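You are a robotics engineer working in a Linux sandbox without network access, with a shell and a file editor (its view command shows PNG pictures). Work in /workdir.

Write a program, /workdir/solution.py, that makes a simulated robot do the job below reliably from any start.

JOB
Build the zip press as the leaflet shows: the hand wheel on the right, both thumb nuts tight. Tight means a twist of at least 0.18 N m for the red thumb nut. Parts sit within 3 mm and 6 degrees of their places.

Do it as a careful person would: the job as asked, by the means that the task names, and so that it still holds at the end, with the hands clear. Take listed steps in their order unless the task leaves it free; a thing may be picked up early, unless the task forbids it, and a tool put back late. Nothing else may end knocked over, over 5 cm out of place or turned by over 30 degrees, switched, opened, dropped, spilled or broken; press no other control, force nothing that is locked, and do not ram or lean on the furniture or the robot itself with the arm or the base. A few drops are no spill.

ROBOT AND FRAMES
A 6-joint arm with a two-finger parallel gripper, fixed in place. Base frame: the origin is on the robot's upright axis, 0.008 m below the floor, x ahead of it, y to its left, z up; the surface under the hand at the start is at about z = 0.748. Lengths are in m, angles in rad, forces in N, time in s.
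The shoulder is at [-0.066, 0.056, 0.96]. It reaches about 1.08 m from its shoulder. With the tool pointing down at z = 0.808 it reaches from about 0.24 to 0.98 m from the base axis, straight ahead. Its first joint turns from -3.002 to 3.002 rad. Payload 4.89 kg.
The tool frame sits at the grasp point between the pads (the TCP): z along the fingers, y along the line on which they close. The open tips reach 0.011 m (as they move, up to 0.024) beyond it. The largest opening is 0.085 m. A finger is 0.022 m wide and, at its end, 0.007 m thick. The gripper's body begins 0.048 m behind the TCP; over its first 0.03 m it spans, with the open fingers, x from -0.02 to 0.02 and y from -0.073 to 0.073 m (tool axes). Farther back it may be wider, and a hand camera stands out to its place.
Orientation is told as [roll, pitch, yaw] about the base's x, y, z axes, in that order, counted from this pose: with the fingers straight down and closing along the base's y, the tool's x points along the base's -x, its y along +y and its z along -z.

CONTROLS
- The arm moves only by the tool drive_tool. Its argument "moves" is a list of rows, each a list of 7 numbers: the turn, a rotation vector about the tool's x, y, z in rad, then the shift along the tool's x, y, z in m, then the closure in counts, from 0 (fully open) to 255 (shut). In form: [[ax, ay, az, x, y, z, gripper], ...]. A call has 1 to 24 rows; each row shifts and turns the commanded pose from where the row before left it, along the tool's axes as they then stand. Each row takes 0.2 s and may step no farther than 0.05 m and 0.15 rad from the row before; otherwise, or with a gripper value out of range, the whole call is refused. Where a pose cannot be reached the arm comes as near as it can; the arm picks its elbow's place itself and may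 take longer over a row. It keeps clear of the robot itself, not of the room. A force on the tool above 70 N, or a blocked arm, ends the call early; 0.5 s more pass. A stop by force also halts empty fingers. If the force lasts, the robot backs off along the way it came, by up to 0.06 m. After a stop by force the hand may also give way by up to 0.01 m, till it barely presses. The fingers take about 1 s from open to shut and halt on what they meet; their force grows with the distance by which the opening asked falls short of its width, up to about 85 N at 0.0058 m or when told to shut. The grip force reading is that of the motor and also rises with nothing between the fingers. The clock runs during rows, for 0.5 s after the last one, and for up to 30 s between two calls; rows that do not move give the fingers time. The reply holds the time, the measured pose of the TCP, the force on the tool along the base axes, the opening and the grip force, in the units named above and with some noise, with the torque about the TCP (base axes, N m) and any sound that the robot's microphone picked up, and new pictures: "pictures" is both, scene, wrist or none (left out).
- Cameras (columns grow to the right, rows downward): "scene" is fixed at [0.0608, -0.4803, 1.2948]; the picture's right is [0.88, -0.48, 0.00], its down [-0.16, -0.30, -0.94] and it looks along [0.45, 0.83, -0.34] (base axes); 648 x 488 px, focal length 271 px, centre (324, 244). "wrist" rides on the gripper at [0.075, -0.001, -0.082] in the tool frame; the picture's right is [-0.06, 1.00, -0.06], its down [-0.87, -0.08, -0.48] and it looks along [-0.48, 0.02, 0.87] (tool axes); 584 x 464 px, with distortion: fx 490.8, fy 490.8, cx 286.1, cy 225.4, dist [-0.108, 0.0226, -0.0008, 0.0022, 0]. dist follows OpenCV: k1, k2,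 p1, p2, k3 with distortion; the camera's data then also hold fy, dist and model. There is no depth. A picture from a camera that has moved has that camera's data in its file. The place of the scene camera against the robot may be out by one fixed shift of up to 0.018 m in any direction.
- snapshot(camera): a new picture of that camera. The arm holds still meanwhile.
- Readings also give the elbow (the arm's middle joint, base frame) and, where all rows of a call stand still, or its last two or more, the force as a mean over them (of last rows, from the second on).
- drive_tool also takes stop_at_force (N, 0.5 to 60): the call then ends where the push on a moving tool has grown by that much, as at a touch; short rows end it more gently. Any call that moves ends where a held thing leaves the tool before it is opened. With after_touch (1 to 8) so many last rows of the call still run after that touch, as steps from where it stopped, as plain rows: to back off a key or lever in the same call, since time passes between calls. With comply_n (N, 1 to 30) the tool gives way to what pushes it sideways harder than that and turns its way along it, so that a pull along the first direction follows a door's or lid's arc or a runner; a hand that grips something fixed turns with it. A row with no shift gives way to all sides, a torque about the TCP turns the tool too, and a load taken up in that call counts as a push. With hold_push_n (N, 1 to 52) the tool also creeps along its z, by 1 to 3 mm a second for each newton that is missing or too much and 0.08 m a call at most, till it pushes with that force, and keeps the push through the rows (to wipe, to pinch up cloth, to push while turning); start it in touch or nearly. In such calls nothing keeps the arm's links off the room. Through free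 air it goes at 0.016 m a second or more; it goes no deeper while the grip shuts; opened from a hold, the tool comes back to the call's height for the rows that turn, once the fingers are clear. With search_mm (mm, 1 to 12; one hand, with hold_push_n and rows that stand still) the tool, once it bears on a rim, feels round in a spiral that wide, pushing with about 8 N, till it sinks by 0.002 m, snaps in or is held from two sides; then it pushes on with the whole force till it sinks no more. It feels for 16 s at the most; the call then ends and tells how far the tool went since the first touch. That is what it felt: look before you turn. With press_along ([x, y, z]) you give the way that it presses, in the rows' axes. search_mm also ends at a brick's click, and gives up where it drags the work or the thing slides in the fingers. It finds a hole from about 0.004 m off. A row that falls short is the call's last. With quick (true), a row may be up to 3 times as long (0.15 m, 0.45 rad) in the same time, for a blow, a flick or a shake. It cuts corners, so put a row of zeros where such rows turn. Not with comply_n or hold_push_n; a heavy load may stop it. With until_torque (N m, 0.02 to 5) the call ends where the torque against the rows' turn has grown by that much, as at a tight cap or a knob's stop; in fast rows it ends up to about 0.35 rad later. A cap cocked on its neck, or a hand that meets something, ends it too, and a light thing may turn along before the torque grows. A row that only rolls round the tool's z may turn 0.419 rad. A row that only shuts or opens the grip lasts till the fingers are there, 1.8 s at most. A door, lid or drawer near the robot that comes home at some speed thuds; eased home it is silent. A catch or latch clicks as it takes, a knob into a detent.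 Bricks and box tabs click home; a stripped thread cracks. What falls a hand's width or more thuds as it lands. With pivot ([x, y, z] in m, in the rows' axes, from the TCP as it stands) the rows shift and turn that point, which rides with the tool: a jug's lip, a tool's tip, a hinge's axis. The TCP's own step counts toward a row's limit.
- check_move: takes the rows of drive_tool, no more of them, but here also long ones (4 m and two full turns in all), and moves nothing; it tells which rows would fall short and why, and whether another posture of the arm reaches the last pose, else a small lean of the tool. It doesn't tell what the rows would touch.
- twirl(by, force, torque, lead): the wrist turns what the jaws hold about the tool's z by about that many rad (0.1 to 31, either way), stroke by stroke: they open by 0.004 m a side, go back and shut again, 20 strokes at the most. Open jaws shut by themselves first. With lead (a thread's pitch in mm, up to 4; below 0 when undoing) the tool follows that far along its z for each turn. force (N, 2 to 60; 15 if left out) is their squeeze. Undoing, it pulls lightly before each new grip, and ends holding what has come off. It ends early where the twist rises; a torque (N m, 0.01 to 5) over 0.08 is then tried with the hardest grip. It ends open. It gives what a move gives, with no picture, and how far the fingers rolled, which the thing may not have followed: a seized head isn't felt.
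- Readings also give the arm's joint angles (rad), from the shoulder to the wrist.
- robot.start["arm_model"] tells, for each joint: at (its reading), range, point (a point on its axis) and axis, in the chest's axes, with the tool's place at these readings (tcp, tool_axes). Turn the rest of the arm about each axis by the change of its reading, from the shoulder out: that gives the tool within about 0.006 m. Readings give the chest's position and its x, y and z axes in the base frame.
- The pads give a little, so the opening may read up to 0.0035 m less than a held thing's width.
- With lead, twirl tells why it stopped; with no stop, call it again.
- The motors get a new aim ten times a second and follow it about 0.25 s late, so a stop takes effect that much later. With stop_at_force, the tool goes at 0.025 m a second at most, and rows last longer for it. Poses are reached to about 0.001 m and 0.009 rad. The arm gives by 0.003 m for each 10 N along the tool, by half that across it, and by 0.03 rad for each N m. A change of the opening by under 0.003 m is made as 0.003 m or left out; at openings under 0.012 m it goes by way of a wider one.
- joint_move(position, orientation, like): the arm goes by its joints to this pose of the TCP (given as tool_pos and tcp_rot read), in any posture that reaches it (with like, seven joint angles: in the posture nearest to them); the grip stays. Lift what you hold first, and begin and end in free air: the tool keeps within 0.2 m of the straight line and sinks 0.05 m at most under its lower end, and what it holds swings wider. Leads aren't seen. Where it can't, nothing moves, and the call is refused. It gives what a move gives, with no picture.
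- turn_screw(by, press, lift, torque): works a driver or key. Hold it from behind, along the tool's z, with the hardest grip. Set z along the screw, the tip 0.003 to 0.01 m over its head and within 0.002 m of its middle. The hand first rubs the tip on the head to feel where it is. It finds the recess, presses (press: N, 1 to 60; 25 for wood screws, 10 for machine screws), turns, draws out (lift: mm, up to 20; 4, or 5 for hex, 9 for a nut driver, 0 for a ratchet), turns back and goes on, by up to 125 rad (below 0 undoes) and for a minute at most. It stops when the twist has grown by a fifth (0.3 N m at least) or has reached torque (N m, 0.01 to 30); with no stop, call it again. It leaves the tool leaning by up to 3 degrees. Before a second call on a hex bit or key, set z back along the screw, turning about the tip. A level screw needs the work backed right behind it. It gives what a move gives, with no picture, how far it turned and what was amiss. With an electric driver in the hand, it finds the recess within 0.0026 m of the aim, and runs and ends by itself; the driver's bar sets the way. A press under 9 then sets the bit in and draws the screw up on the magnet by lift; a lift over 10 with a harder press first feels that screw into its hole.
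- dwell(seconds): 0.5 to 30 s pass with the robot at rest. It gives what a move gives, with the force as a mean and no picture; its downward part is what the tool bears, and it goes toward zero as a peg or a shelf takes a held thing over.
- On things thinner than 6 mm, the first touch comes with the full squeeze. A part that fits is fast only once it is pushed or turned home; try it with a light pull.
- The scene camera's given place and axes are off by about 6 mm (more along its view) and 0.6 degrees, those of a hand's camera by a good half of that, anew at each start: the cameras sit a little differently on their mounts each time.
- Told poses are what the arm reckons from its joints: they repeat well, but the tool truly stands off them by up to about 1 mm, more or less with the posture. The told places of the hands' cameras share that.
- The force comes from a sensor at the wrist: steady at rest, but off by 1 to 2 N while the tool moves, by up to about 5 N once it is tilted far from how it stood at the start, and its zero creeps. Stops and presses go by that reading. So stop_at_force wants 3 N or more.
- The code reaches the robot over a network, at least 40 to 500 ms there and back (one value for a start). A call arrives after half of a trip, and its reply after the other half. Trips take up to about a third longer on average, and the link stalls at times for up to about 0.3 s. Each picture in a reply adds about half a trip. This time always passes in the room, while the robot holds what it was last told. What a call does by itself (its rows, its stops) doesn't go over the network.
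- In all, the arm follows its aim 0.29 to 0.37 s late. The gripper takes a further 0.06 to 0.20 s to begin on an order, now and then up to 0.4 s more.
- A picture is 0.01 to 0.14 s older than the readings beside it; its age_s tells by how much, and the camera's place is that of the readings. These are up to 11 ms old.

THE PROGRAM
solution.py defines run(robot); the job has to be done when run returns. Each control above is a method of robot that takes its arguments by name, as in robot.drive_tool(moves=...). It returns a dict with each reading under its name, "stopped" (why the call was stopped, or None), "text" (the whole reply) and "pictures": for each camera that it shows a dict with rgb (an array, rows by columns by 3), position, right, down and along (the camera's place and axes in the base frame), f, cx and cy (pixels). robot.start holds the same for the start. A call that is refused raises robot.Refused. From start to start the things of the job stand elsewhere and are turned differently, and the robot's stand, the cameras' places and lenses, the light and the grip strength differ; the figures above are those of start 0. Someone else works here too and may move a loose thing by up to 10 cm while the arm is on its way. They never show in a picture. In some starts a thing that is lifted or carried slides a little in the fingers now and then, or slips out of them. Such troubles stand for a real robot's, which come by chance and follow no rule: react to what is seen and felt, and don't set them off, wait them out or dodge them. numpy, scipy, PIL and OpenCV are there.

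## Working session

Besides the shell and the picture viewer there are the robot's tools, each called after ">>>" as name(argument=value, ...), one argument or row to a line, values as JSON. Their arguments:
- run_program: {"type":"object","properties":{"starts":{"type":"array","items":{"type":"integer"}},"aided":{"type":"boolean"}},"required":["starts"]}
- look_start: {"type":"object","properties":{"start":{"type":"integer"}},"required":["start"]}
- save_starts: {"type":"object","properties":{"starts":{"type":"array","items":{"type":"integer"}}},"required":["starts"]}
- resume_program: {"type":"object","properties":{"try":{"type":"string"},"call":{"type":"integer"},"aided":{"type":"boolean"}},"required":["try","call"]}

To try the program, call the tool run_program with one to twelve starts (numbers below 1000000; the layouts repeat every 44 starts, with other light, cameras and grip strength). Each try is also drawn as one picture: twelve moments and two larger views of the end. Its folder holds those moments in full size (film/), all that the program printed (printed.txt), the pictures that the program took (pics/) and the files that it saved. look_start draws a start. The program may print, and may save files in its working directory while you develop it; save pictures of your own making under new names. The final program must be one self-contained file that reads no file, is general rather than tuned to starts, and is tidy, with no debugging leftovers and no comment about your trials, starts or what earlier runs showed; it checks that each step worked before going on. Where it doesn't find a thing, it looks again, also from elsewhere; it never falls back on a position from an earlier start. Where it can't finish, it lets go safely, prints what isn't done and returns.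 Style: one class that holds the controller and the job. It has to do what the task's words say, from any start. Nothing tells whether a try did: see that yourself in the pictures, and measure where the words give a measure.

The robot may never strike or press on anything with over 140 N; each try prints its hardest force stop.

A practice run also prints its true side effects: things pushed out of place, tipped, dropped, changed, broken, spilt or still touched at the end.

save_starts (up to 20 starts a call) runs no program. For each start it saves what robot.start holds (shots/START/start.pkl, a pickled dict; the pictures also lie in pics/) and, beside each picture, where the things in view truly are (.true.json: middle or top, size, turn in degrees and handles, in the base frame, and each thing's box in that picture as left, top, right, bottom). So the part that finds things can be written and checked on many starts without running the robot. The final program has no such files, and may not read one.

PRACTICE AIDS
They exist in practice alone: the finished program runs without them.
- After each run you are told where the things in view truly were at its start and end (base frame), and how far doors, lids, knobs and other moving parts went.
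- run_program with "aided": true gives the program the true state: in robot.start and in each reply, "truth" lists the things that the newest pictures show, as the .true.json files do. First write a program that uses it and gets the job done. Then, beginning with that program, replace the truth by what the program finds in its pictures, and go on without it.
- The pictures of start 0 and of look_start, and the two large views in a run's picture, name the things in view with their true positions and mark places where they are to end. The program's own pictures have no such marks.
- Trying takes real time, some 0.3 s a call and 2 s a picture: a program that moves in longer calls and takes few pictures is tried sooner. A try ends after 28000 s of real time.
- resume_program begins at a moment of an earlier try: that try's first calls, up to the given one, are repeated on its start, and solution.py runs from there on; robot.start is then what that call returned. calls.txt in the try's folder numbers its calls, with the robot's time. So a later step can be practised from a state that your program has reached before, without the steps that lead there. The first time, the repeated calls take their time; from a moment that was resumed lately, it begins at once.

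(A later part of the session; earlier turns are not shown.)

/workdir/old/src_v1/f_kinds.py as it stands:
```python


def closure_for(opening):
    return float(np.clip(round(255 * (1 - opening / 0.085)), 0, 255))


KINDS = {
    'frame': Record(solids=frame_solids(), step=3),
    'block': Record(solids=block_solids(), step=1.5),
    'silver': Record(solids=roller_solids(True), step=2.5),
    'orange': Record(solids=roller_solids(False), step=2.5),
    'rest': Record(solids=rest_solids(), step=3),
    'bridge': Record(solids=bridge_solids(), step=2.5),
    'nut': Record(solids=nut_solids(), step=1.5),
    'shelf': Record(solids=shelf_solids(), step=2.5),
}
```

```bash
cd /workdir && grep -n "SHELF_PINCHES" -r src && cat src/f_kinds.py
```

```text
src/f_kinds.py:31:SHELF_PINCHES = ([make_pinch((RAIL_X * side, -10, SHELF_TOP), X, 3.7, (3.7,)) for side in SIDES]
src/f_kinds.py:59:                       ups=(Z, (34, 0, 9), (0, 34, 5), -Z), tilt=8, lean=0, pinches=SHELF_PINCHES),


# ---------------------------------------------------------------- the things of the job

def make_kind(label, solids, step, colour, tinted=slice(None), turns=2, span=2 * np.pi, ups=(Z,), pinches=(),
              tilt=0, lean=5):
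    """What is known of a kind of thing.

    colour is that of its tinted solids. It looks the same so many turns round its z, and may be found turned within
    span. ups are its own directions that can point up as it lies; it is righted by turning it to earlier ones. The
    hand may be tilted by tilt degrees as it fits the thing, and may lean sideways by lean degrees as it takes it.
    """
    return Record(label=label, solids=solids, step=step, colour=colour, tinted=tinted, turns=turns, span=span,
                  ups=ups, pinches=pinches, tilt=tilt * DEG, lean=lean)


def make_pinch(middle, axis, width, depths, cost=0.0):
    """A way to hold a thing: the jaws close along an axis on a width, their tips a depth beyond its middle (mm)."""
    return Record(middle=np.array(middle) * MM, axis=axis, width=width * MM, depths=np.array(depths) * MM, cost=cost)


def slanted(degrees):
    """A thing's y axis, turned about its x."""
    return rot(X * degrees * DEG) @ Y


ANY_HUE = (0, 360)
STRONG_COLOUR = (ANY_HUE, (0.3, 1), (0.15, 9))
ROLLER_PINCHES = ([make_pinch((x, 0, 0), Y, 29.4, (9,), abs(x - 4) / 40) for x in (4, 25, -20)]
                  + [make_pinch((4, 0, 0), slanted(angle), 29.4, (7, 4), 3) for angle in (-18, -10, 10, 18)])
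SHELF_PINCHES = ([make_pinch((RAIL_X * side, -10, SHELF_TOP), X, 3.7, (3.7,)) for side in SIDES]
                 + [make_pinch((x, 0, 36), Y, 50, (9, 2), 1 + x / 40) for x in (0, 28)]
                 + [make_pinch((0, 0, 36), slanted(angle), slanted(angle) @ (0, 50, 2.4), (4 + 0.4 * angle,), 2)
                    for angle in (10, 18, 26, 34)]
                 + [make_pinch((0, y, 11.5), X, 72, (6, -2), 2) for y in (0, 15)]
                 + [make_pinch((0, 19.5, 11.8), X, 72, (0,), 2), make_pinch((28, 0, 12), Y, 39, (6, 0), 2),
                    make_pinch((28, 0, 18.5), Z, 37.1, (-4,), 2)])
KINDS = {
    'frame': make_kind('press frame', frame_solids(), 3, ((100, 200), (0.2, 1), (0.1, 9)), turns=1),
    'leaflet': make_kind('leaflet', leaflet_solids(), 10, (ANY_HUE, (0, 1), (0, 9)), turns=1, span=60 * DEG),
    'tumbler': make_kind('tumbler', tumbler_solids(), 4, (ANY_HUE, (0, 0.3), (0, 9)), turns=24),
    'rest': make_kind('roller rest', rest_solids(), 4, STRONG_COLOUR),
    'block': make_kind('bearing block', block_solids(), 1.5, ((195, 250), (0.3, 1), (0.1, 9)),
                       ups=(Z, X, Y, -Z), tilt=22,
                       pinches=[make_pinch((0, 0, 15), X, 20.8, (0, -2.5, -5)),
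                                make_pinch((0, 0, 15), Y, 29, (3, -1), 0.5),
                                make_pinch((0, 0, 15), Z, 30, (3, -1), 1)]),
    'silver': make_kind('drive roller', roller_solids(True), 2.5, (ANY_HUE, (0, 0.45), (0, 0.62)), slice(2, 3),
                        turns=1, ups=((7.3, 0, 137),), tilt=32, pinches=ROLLER_PINCHES),
    'orange': make_kind('rubber roller', roller_solids(False), 2.5, ((-5, 35), (0.42, 1), (0.35, 9)), slice(1),
                        tilt=32, pinches=ROLLER_PINCHES),
    'bridge': make_kind('bridge plate', bridge_solids(), 2.5, ((30, 65), (0.45, 1), (0.4, 9)), slice(1),
                        ups=(Z, X, -Z, (0, 11.5, 16)), tilt=32,
                        pinches=[make_pinch((x, 0, 15.5), Y, 50, (9, 2, -5.5), x / 40) for x in (0, 18, 34, 55)]),
    'nut': make_kind('thumb nut', nut_solids(), 1.5, ((-25, 22), (0.42, 1), (0.2, 9)), slice(1), turns=24,
                     ups=(Z, (6, 0, 5.5), X, -Z), tilt=3,
                     pinches=[make_pinch((0, 0, 11), Y, 26, (7, 3, 0)), make_pinch((0, 0, 1), Y, 26, (5, 3.5), 3)]),
    'shelf': make_kind('feed shelf', shelf_solids(), 2.5, (ANY_HUE, (0, 0.27), (0.45, 9)), slice(1),
                       ups=(Z, (34, 0, 9), (0, 34, 5), -Z), tilt=8, lean=0, pinches=SHELF_PINCHES),
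}
ROLLERS = ('silver', 'orange')
PARTS = ('bridge', 'orange', 'silver', 'shelf', 'block', 'block', 'block', 'block', 'nut', 'nut')
```

```bash
cd /workdir && cat src/g_control.py
```

```text
class ZipPressBuilder:
    """Drives the robot and builds the press. A step that goes wrong raises RuntimeError and is tried anew."""

    def __init__(self, robot):
        self.robot = robot
        self.arm = read_arm(robot.start)
        self.take_readings(robot.start)
        self.home, self.aim, self.aim_checks = self.tool, self.tool.copy(), 1
        self.closure = closure_for(self.width)
        self.told_mount = inv(self.tool) @ told_camera(robot.start['pictures']['wrist'])
        self.mount_error = np.eye(4)
        self.shapes = {name: make_shape(kind.solids, kind.step) for name, kind in KINDS.items()}
        self.scale, self.frame, self.table = 1.0, None, TABLE_GUESS
        self.things, self.bad_poses = [], []
        self.held, self.hold, self.held_width, self.carrying_height = None, None, 0, SAFE_HEIGHT

    # ------------------------------------------------------------ what stands where

    def add_thing(self, name, place=None, shape=None, loose=False):
        thing = Record(name=name, kind=KINDS.get(name), shape=shape or self.shapes[name], place=place, last=place,
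                       loose=loose, rest=None)
        self.things.append(thing)
        return thing

    def around(self, point, radius, *leave_out):
        """The things that come within a radius of a point."""
        return [thing for thing in self.things if thing.place is not None
                and not any(thing is other for other in leave_out)
                and norm(thing.shape.points[::9] - apply(inv(thing.place), point)).min() < radius]

    @contextmanager
    def supposing(self, things, place):
        """Lets things count as being at another place, or nowhere, for a while."""
        places = [thing.place for thing in things]
        for thing in things:
            thing.place = place
        yield
        for thing, true_place in zip(things, places):
            thing.place = true_place

    def screens(self, point, *leave_out):
        """The shapes and poses of the things that may hide a point."""
        return [(thing.shape, thing.place) for thing in self.around(point, 0.12, *leave_out)]

    def room_for(self, shape, place, enough, *leave_out):
        """The clearance between a shape and all things, or enough if it is more."""
        reach = norm(np.ptp(shape.points, axis=0)) / 2 + enough + 0.03
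        for thing in self.around(centre(shape, place), reach + 0.1, *leave_out):
            if -lowest(thing.shape, -thing.place) + enough > lowest(shape, place):
                enough = room_between(shape, place, thing.shape, thing.place, enough)
        return enough

    def room(self, tool, width, *leave_out, enough=0.01):
        """The fingers' clearance at a tool pose; below 0 also where the rest of the robot has none or can't reach."""
        if min(lowest(fingers_at(width), tool) - 1.5 * MM, lowest(hand_shape(), tool) - 8 * MM) < self.table:
            return -1
        joints = joints_for(self.arm, tool)
        if joints is None:
            return -1
        links = arm_at(self.arm, joints)[1]
        if links[:, 2].min() - LINK_RADIUS < self.table:
            return -1
        if self.frame is not None:
            x, y, _ = apply(inv(self.frame) @ tool, hand_shape().points).T
            if x.min() < WORK_X[0] or x.max() > WORK_X[1] or y.max() > WORK_Y[1]:
                return -1
        for thing in self.around(links[-3], 0.3):
            if distance(thing.shape, apply(inv(thing.place), links)).min() < LINK_RADIUS:
                return -1
        return min(self.room_for(fingers_at(width), tool, enough, *leave_out),
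                   self.room_for(hand_shape(), tool, enough + 5 * MM, *leave_out) - 5 * MM)

    # ------------------------------------------------------------ moving

    def take_readings(self, reply):
        self.tool = pose(reply['tool_pos'], Rotation.from_euler('xyz', reply['tcp_rot']).as_matrix() @ DOWN)
        self.width, self.reply = reply['gripper_width'], reply

    def reset_aim(self):
        """Takes the commanded pose from the readings, after a call that ended at a place of its own."""
        self.aim, self.aim_checks = self.tool.copy(), 1

    def check_load(self):
        """Notices from the readings when the held part has gone."""
        part = self.held
        if part and self.width < max(self.held_width - SQUEEZE, 0) + 1.3 * MM:
            part.last, self.held = self.tool @ self.hold, None
            self.reset_aim()
            raise RuntimeError(f"the {part.kind.label} isn't in the fingers")

    def drive(self, goals, pace, **options):
        """Moves through tool poses in straight lines, pace metres a row; tells whether it got to the end."""
        rows, here = [], self.aim
        for goal in goals:
            for there in steps(here, goal, pace):
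                step, here = inv(here) @ there, there
                rows.append([*rotvec(step[:3, :3]), *step[:3, 3], self.closure])
        for first in range(0, len(rows), 24):
            self.take_readings(self.robot.drive_tool(moves=np.array(rows[first:first + 24]).tolist(), **options))
            self.check_load()
            if self.reply['stopped'] or 'out of reach' in self.reply['text']:
                self.reset_aim()
                return False
        off, askew = gap(here, self.tool)
        if off > 0.01 or askew > 0.06:
            self.reset_aim()
            return False
        self.aim = here
        if not options:
            self.aim_checks += 1
            error = inv(here) @ self.tool
            self.aim = here @ nudge(np.r_[error[:3, 3], rotvec(error[:3, :3])] / min(self.aim_checks, 5))
        return True

    def move(self, goals, pace=FREE_PACE, **options):
        if not self.drive(goals, pace, **options):
            self.bad_poses.append(goals[-1])
            raise RuntimeError(f"a move ended early ({self.reply['stopped'] or 'it fell short'})")

    def set_jaws(self, opening):
        self.closure = closure_for(opening)
        self.take_readings(self.robot.drive_tool(moves=[[0, 0, 0, 0, 0, 0, self.closure]]))

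    def lifted(self, tool, rise):
        """A tool pose that is so much higher, and nearer to the robot or farther from it as its reach demands."""
        outward = unit((tool[:3, 3] - self.arm.base) * [1, 1, 0])
        poses = (pose(Z * rise + side * shift * outward) @ tool for shift in np.arange(0, 0.2, 0.005) for side in SIDES)
        return next((there for there in poses if joints_for(self.arm, there) is not None), pose(Z * rise) @ tool)

    def height_of(self, tool):
        """How high the hand and its load are over the table at a tool pose."""
        return min(lowest(fingers_at(0), tool), lowest(fingers_at(FULL_OPENING), tool), lowest(hand_shape(), tool),
                   lowest(self.held.shape, tool @ self.hold) if self.held else np.inf) - self.table

    def raised(self, tool, height):
        return self.lifted(tool, max(height - self.height_of(tool), 0))

    def room_in_transit(self, tool):
        """The clearance of the hand and its load at a tool pose."""
        width = max(self.width, FULL_OPENING * (1 - self.closure / 255))
        load = self.room_for(self.held.shape, tool @ self.hold, 0.02) if self.held else 1
        return min(load, self.room(tool, width, enough=0.02))

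    def hurdles(self, line, floor):
        """A line of tool poses, each brought to a height at which it and its neighbours are clear; or None."""
        def at(tool, height):
            return self.lifted(tool, height - self.height_of(tool)) if self.held else self.raised(tool, height)

        heights = []
        for tool in line:
            heights.append(next((height for height in np.arange(floor, 0.36, 0.015)
                                 if self.room_in_transit(at(tool, height)) > 0.015), None))
            if heights[-1] is None:
                return None
        return [at(tool, max(heights[max(k - 1, 0):k + 2])) for k, tool in enumerate(line)]

    def routes(self, goal):
        """Yields free ways to a goal, as tool poses: the direct one, then some that bow out to the sides."""
        lower_end = min(self.height_of(self.aim), self.height_of(goal), SAFE_HEIGHT)
        floor = max(self.carrying_height, lower_end) if self.held else SAFE_HEIGHT
        first, last = (joints_for(self.arm, self.raised(tool, floor), 0) for tool in (self.aim, goal))
        if first is None or last is None:
            return
        aside = unit(np.cross(Z, (goal - self.aim)[:3, 3]))
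        for bow in (0, 0.08, -0.08, 0.16, -0.16, 0.24, -0.24) if self.held else (0,):
            length = np.hypot(gap(self.aim, goal)[0], np.pi * bow)
            count = int(max(length / (0.02 if self.held else 0.036), np.abs(last - first).max() / 0.12))
            line = [pose(aside * bow * np.sin(np.pi * share)) @ arm_at(self.arm, first + share * (last - first))[0]
                    for share in np.linspace(0, 1, count + 2)]
            if over := self.hurdles(line, floor):
                legs = [(over, 0.01)] + [(steps(end, top, 0.02), min(self.room_in_transit(end) - MM, 2 * MM))
                                         for end, top in ((self.aim, over[0]), (goal, over[-1]))]
                if all(self.room_in_transit(tool) > least for leg, least in legs for tool in leg):
                    yield over + [goal]

    def route(self, goal):
        """The free way to a goal that is shortest and lowest, so that a load has least far to fall; or None."""
        def risk(tools):
            return sum(gap(a, b)[0] * (self.height_of(b) + 0.03) for a, b in zip([self.aim] + tools, tools))

        return min(self.routes(goal), key=risk, default=None)

    def travel(self, goal):
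        route = self.route(goal)
        if route is None:
            self.bad_poses.append(goal)
            raise RuntimeError('there is no free way for the hand')
        self.move(route, CARRYING_PACE if self.held else FREE_PACE)

    def distrust(self, *tools):
        """A cost for tool poses near those where something went wrong before."""
        gaps = [gap(tool, bad) for tool in tools for bad in self.bad_poses]
        return sum(off < 0.008 and askew < 0.1 for off, askew in gaps) ** 3

    # ------------------------------------------------------------ looking

    def look(self):
        """A picture from the wrist, with the fingers masked out."""
        view = make_view(self.robot.snapshot(camera='wrist')['pictures']['wrist'])
        view.tool, view.width = view.told @ inv(self.told_mount), self.width
        self.place_camera(view)
        return view

    def place_camera(self, view):
        view.camera = view.told @ self.mount_error
        fingers = outline(view, fingers_at(view.width).solids, view.tool)
        view.clear = view.inside & (1 - cv2.dilate(fingers, np.ones((13, 13), np.uint8)))

    def look_at(self, points, away, dip, way=None, screens=()):
        """A picture of points from so far away, dipped and headed as nearly as may be as asked (default: outward)."""
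        points = np.atleast_2d(points)
        target, options = points.mean(0), []
        way = heading(target - self.arm.base) if way is None else way
        for turn, slope in product(np.arange(-180, 180, 30) * DEG, np.arange(40, 91, 10) * DEG):
            along, right = flat(way + turn) * np.cos(slope) - Z * np.sin(slope), flat(way + turn + np.pi / 2)
            camera = pose(target - along * away, np.c_[right, np.cross(along, right), along])
            tool = camera @ inv(self.told_mount @ self.mount_error)
            if joints_for(self.arm, tool) is not None:
                hidden = 1 - in_sight(camera[:3, 3], points, screens).mean()
                options.append((0.5 * abs(turn) + abs(slope - dip * DEG) + 4 * hidden + self.distrust(tool), tool))
        self.closure = 0
        for _, tool in sorted(options, key=lambda option: option[0]):
            if self.room(tool, FULL_OPENING, enough=0.03) > 0.025 and (route := self.route(tool)):
                self.move(route)
                return self.look()
        return None

    def resize(self, factor):
        self.scale *= factor
        for name in {'frame', 'rest', *PARTS}:
            self.shapes[name] = scaled(self.shapes[name], factor)

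    def outlooks(self):
        """Yields a picture of the scene camera, then pictures all round from where the hand is."""
        yield make_view(self.robot.snapshot(camera='scene')['pictures']['scene'])
        above = self.raised(self.home, 0.42)
        for turn in (0, 80, 160, -80, -160):
            if route := self.route(above @ turned(Z * turn * DEG)):
                self.move(route)
                yield self.look()

    def frame_in(self, view, spot):
        """Seeks the frame near a spot in a view from above, and enters its pose and size; tells whether it is there."""
        kind, shape, eye = KINDS['frame'], self.shapes['frame'], view.camera[:3, 3]
        fits = [(None, 0)]
        for height in (-0.045, -0.015, 0.015):
            grid = level_grid(pose(np.r_[spot[:2], self.table + height]), (-0.3, 0.3), (-0.3, 0.3), 0.003)
            for poses in islice(candidates([view], kind, shape, [np.eye(4)], grid), 2):
                fits += [fit([view], shape, place @ flip, [0.02, 0.02, 0.02, 0, 0, 0.2], (12, 9, 9, 6, 4, 3))
                         for place in poses[:2] for flip in (np.eye(4), pose(-0.04 * Y, rot(Z * np.pi)))]
        place, match = max(fits, key=lambda result: result[1])
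        if match < 0.45 or in_view(view, apply(place, shape.points)).mean() < 0.7:
            return False
        factor = (eye[2] - self.table) / (eye[2] - place[2, 3])
        self.frame = pose(eye + factor * (place[:3, 3] - eye), place[:3, :3])
        self.resize(factor)
        return True

    def find_frame(self):
        """Looks down on dark green patches of about the frame's size till one is the frame; gives that view."""
        foot = np.r_[self.arm.base[:2], self.table]
        grid = level_grid(pose(foot + 0.015 * Z), (-1, 1), (-1, 1), 0.005)
        for outlook in self.outlooks():
            areas = [area for area in coloured_areas([outlook], grid, KINDS['frame'].colour, 0.02)
                     if 0.4 < norm(area.mean(0) - foot) < 0.95]
            areas.sort(key=lambda area: abs(np.log(len(area) * (grid.cell / MM) ** 2 / FRAME_AREA))
                       + 2 * np.median(sample(outlook.hsv, pixels(outlook, area))[:, 2]))
            for area in areas[:2]:
                view = self.look_at(area.mean(0), 0.5, 75)
                if view and self.frame_in(view, area.mean(0)):
                    return view
        raise RuntimeError('the press frame is nowhere to be seen')

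    def calibrate(self, views):
        """Fits the frame's pose and size together with the wrist camera's true seat."""
        stiffness = np.diag(1 / np.r_[[0.005] * 3, [0.01] * 3, [1] * 3, 1e-7, 1e-7, 1, 1] ** 2)
        total = np.zeros(13)
        for reach in (12, 12, 9, 9, 6, 6, 4, 4, 3, 3, 2, 2, 2):
            normal, side = stiffness.copy(), -stiffness @ total
            for terms in measure(views, self.shapes['frame'], self.frame, reach):
                slopes = np.c_[terms.by_camera, terms.by_pose]
                normal += slopes.T @ (slopes * terms.weight[:, None])
                side += slopes.T @ (terms.weight * terms.offset)
            step = np.linalg.solve(normal, side)
            total += step
            self.mount_error, self.frame = self.mount_error @ nudge(step[:6]), self.frame @ nudge(step[6:12])
            self.resize(1 + step[12])
            for view in views:
                self.place_camera(view)
        if agreement(measure(views, self.shapes['frame'], self.frame, 2)) < 0.45:
            raise RuntimeError("the pictures of the frame don't agree")
        self.table = self.frame[2, 3]

    def overview(self, turn=0):
        """Pictures of the whole work area from high up."""
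        spots = [apply(self.frame, (x, y, 0)) for k, x in enumerate((-0.36, -0.12, 0.12, 0.36))
                 for y in (0.23, 0.03, -0.17)[::(-1) ** k]]
        if norm(spots[-1] - self.tool[:3, 3]) < norm(spots[0] - self.tool[:3, 3]):
            spots.reverse()
        return [view for spot in spots
                if (view := self.look_at(spot, 0.55, 80, heading(spot - self.arm.base) + turn * DEG))]

    def find_fixtures(self, views):
        """Enters the frame, the leaflet and any big coloured thing, such as a carton, as what to keep clear of."""
        self.things = []
        self.add_thing('frame', self.frame)
        grid, fits = level_grid(self.frame, WORK_X, (0.06, WORK_Y[1]), 0.003), [(None, 0, None)]
        for poses in islice(candidates(views, KINDS['leaflet'], self.shapes['leaflet'], [np.eye(4)], grid), 2):
            shown = best_views(views, apply(poses[0], self.shapes['leaflet'].points), (), 6)
            for size, shift in product(np.arange(0.9, 1.12, 0.02), (-0.02, 0, 0.02)):
                shape, guess = scaled(self.shapes['leaflet'], size), poses[0] @ pose(X * shift)
                fits.append((*fit(shown, shape, guess, [0.03, 0.03, 0, 0, 0, 0.05], (12, 5, 2)), shape))
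        place, match, shape = max(fits, key=lambda result: result[1])
        if match > 0.35:
            self.add_thing('leaflet', place, shape)
        for area in coloured_areas(views, level_grid(self.frame, WORK_X, WORK_Y, 0.004), STRONG_COLOUR, 0.09):
            if norm(area - self.frame[:3, 3]).min() > 0.03:
                corners = (area[ConvexHull(area[:, :2]).vertices] - area.mean(0)) / MM
                solid = np.vstack([corners + shift for shift in box((-10, 10), (-10, 10), (0, 220))])
                self.add_thing('carton', pose(area.mean(0)), make_shape([solid], 15))

    def survey(self):
        """Calibrates the camera on the frame and finds all that stands around it."""
        self.things, self.frame, self.mount_error = [], None, np.eye(4)
        views = [self.find_frame()] + self.overview()
        self.calibrate(views)
        self.find_fixtures(views)
        back = heading(self.frame[:3, 1])
        close = [self.look_at(apply(self.frame, (x, y, 0.05)), 0.26, dip, back + way * DEG)
                 for x, y, way, dip in ((0, 0.03, -90, 60), (0, -0.02, 0, 90), (0.05, 0.02, 0, 50),
                                        (-0.02, -0.04, 75, 60), (0, -0.02, 150, 70))]
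        self.calibrate(views + [view for view in close if view])
        self.things[0].place = self.frame
        self.find_loose_things(views)
        return True

    def find_loose_things(self, views):
        """Enters the parts and the tumbler. Glass is hard to see, so loads are carried low only if it is found."""
        grid = level_grid(self.frame, WORK_X, WORK_Y, 0.002)
        for name in (*PARTS, 'tumbler'):
            thing = self.add_thing(name, loose=True)
            found = self.enter(thing, self.sightings(thing, views, [grid], self.stances(thing)[:1]), LIKELY)
            if found and name == 'tumbler':
                self.carrying_height = LIFT

    # ------------------------------------------------------------ finding loose things

    def grid_about(self, point, radius, height=0):
        middle = pose(np.r_[point[:2], self.table + height * MM * self.scale])
        return level_grid(middle, (-radius, radius), (-radius, radius), 0.002)

    def stances(self, thing):
        """The ways in which a thing can lie on a level top, the usual one first."""
        on_rest = [pose(Z * AXLE_ON_REST * MM * self.scale)] if thing.name in ROLLERS else []
        return on_rest + [standing(thing.shape, up) for up in thing.kind.ups]

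    def is_vacant(self, thing, place):
        """Whether a thing could lie at a pose without being inside another."""
        points = inner_points(thing.shape.solids, place)
        return all(np.mean(distance(other.shape, apply(inv(other.place), points)) < 0) < 0.1
                   for other in self.around(points[0], 0.2, thing, thing.rest))

    def match(self, thing, views, guesses, spread=(0.005, 0.005, 0, 0, 0, 0.2)):
        """A sighting: the pose, near one of the guesses, in which the views show a thing best, and how well they do."""
        screens = self.screens(centre(thing.shape, guesses[0]), thing)
        views = best_views(views, inner_points(thing.shape.solids, guesses[0]), screens, 3)
        place, match = max((fit(views, thing.shape, guess, spread, (9, 6, 4, 2), screens) for guess in guesses),
                           key=lambda result: evidence(measure(views, thing.shape, result[0], 2, screens)))
        points = inner_points(thing.shape.solids[thing.kind.tinted], place)
        return Record(place=place, match=match * min(1, colour_share(views, thing.kind.colour, points, screens) / 0.6))

    def match_askew(self, thing, views, seeds):
        """A sighting of a thing that may lean on others: poses scattered round the best ones so far are fitted."""
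        chance, size = np.random.default_rng(0), norm(np.ptp(thing.shape.points, axis=0))
        middle = pose(centre(thing.shape, np.eye(4)))
        scatter = np.repeat([0.003 + 0.04 * size, 0.12 + 0.02 / size], 3)
        fits = [fit(views, thing.shape, seed, ANY_WAY, (20, 14, 9, 5, 2)) for seed in seeds]
        for share in (1, 1, 1, 0.7, 0.7, 0.4, 0.2):
            fits.sort(key=lambda result: -result[1])
            if fits[0][1] < 0.75 or share < 0.3:
                for place in [place for place, _ in fits[:4]] * 4 + seeds * 3:
                    guess = place @ middle @ nudge(share * scatter * chance.normal(size=6)) @ inv(middle)
                    fits.append(fit(views, thing.shape, guess, ANY_WAY, (20, 14, 9, 5, 2)))
        place = max(fits, key=lambda result: result[1] * self.is_vacant(thing, result[0]))[0]
        flips = [place @ middle @ turned(axis * np.pi) @ inv(middle) for axis in (0 * Z, X, Y, Z)]
        return self.match(thing, views, flips, ANY_WAY)

    def sightings(self, thing, views, grids, stances=None):
        """What looks like a thing at the likeliest vacant spots of some grids, best first; ends at a certain one."""
        found = []
        for number, grid in enumerate(grids):
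            spots = candidates(views, thing.kind, thing.shape, stances or self.stances(thing), grid)
            free = ([guess for guess in guesses if self.is_vacant(thing, guess)] for guesses in islice(spots, 40))
            for guesses in islice(filter(None, free), 2 if number else 5):
                sighting = self.match(thing, views, guesses)
                if self.is_vacant(thing, sighting.place):
                    sighting.match += 0.1 * (thing.last is not None and gap(sighting.place, thing.last)[0] < 0.004)
                    if sighting.match > CERTAIN:
                        return [sighting]
                    found.append(sighting)
        return sorted(found, key=lambda sighting: -sighting.match)

    def enter(self, thing, sightings, needed):
        """Takes the first sighting as a thing's place if it is good enough; a roller at its rest's height is on it."""
        if not sightings or sightings[0].match < needed:
            return False
        place = sightings[0].place
        if thing.name in ROLLERS:
            level = unit(np.cross(Z, place[:3, 0]))
            place = pose(place[:3, 3], np.c_[place[:3, 0], level, np.cross(place[:3, 0], level)])
            rest = pose(-Z * AXLE_ON_REST * MM * self.scale) @ place
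            if abs(rest[2, 3] - self.table) < 0.1 * MM and abs(rest[2, 0]) < 0.001:
                thing.rest = thing.rest or self.add_thing('rest', loose=True)
                thing.rest.place = rest
        thing.place = thing.last = place
        return True

    def check_others(self, views, part, point):
        """Finds anew the other loose things near a point that the views should show and don't."""
        for thing in self.around(point, 0.15, part):
            points = inner_points(thing.shape.solids, thing.place)
            screens = self.screens(points[0], thing)
            if not thing.loose or sum(in_view(view, points, screens).mean() for view in views) < 1:
                continue
            if self.match(thing, views, [thing.place], (0.001, 0.001, 0, 0, 0, 0.01)).match < LIKELY:
                found = self.enter(thing, self.sightings(thing, views, [self.grid_about(points.mean(0), 0.1)]), LIKELY)
                if not found and thing.name in PARTS:
                    thing.place = None

    def look_round(self, points, away, screens=()):
        """Pictures of points from three sides."""
        outward = heading(np.atleast_2d(points).mean(0) - self.arm.base)
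        return [view for turn, dip in ((-80, 62), (0, 85), (80, 62))
                if (view := self.look_at(points, away, dip, outward + turn * DEG, screens))]

    def examine(self, part, hint):
        """Looks closely whether a part lies near a pose, level or askew, and enters its place if so."""
        points = inner_points(part.shape.solids, hint)
        views = self.look_round(points, 0.27, self.screens(points[0], part))
        self.check_others(views, part, points.mean(0))
        found = self.sightings(part, views, [self.grid_about(points.mean(0), 0.06, top) for top in (0, PLATE_TOP)])
        if not found or found[0].match < CERTAIN:
            askew = self.match_askew(part, views, [hint] + [sighting.place for sighting in found[:2]])
            askew.match -= 0.07
            found = sorted(found + [askew] * self.is_vacant(part, askew.place), key=lambda sighting: -sighting.match)
        return self.enter(part, found, LIKELY)

    def searches(self, part):
        """Yields views and grids: round where a part was last, then of the whole table from two directions."""
        if part.last is not None:
            spot = np.r_[centre(part.shape, part.last)[:2], self.table]
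            yield self.look_round(spot, 0.42), self.grid_about(spot, 0.22)
        for turn in (0, 60):
            yield self.overview(turn), level_grid(self.frame, WORK_X, WORK_Y, 0.0025)

    def seek(self, part):
        """Looks for a part that has gone, on the table and on the press; tells whether it is found."""
        part.place = None
        on_press = [self.grid_about(self.frame[:3, 3], 0.12, height) for height in range(PLATE_TOP, STUD_TOP, 20)]
        for views, grid in self.searches(part):
            hints = self.sightings(part, views, [grid, *on_press])
            if any(self.examine(part, hint.place) for hint in hints[:2] if hint.match > 0.15):
                return True
        part.last = None
        return False

    def locate(self, part, way=None):
        """Measures a loose part from close by, and seeks it if it has gone."""
        if part.place is not None:
            points = inner_points(part.shape.solids, part.place)
            view = self.look_at(points, 0.25, 70, way, self.screens(points[0], part))
            if view is None:
                return
            found = self.sightings(part, [view], [self.grid_about(points.mean(0), 0.13)])
            if found and gap(found[0].place, part.place)[0] < 0.01 and self.enter(part, found, CERTAIN):
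                self.check_others([view], part, points.mean(0))
                return
            hint = max(found + [self.match(part, [view], [part.place])], key=lambda sighting: sighting.match)
            if self.examine(part, hint.place):
                return
        if not self.seek(part):
            raise RuntimeError(f'the {part.kind.label} is nowhere to be seen')
```

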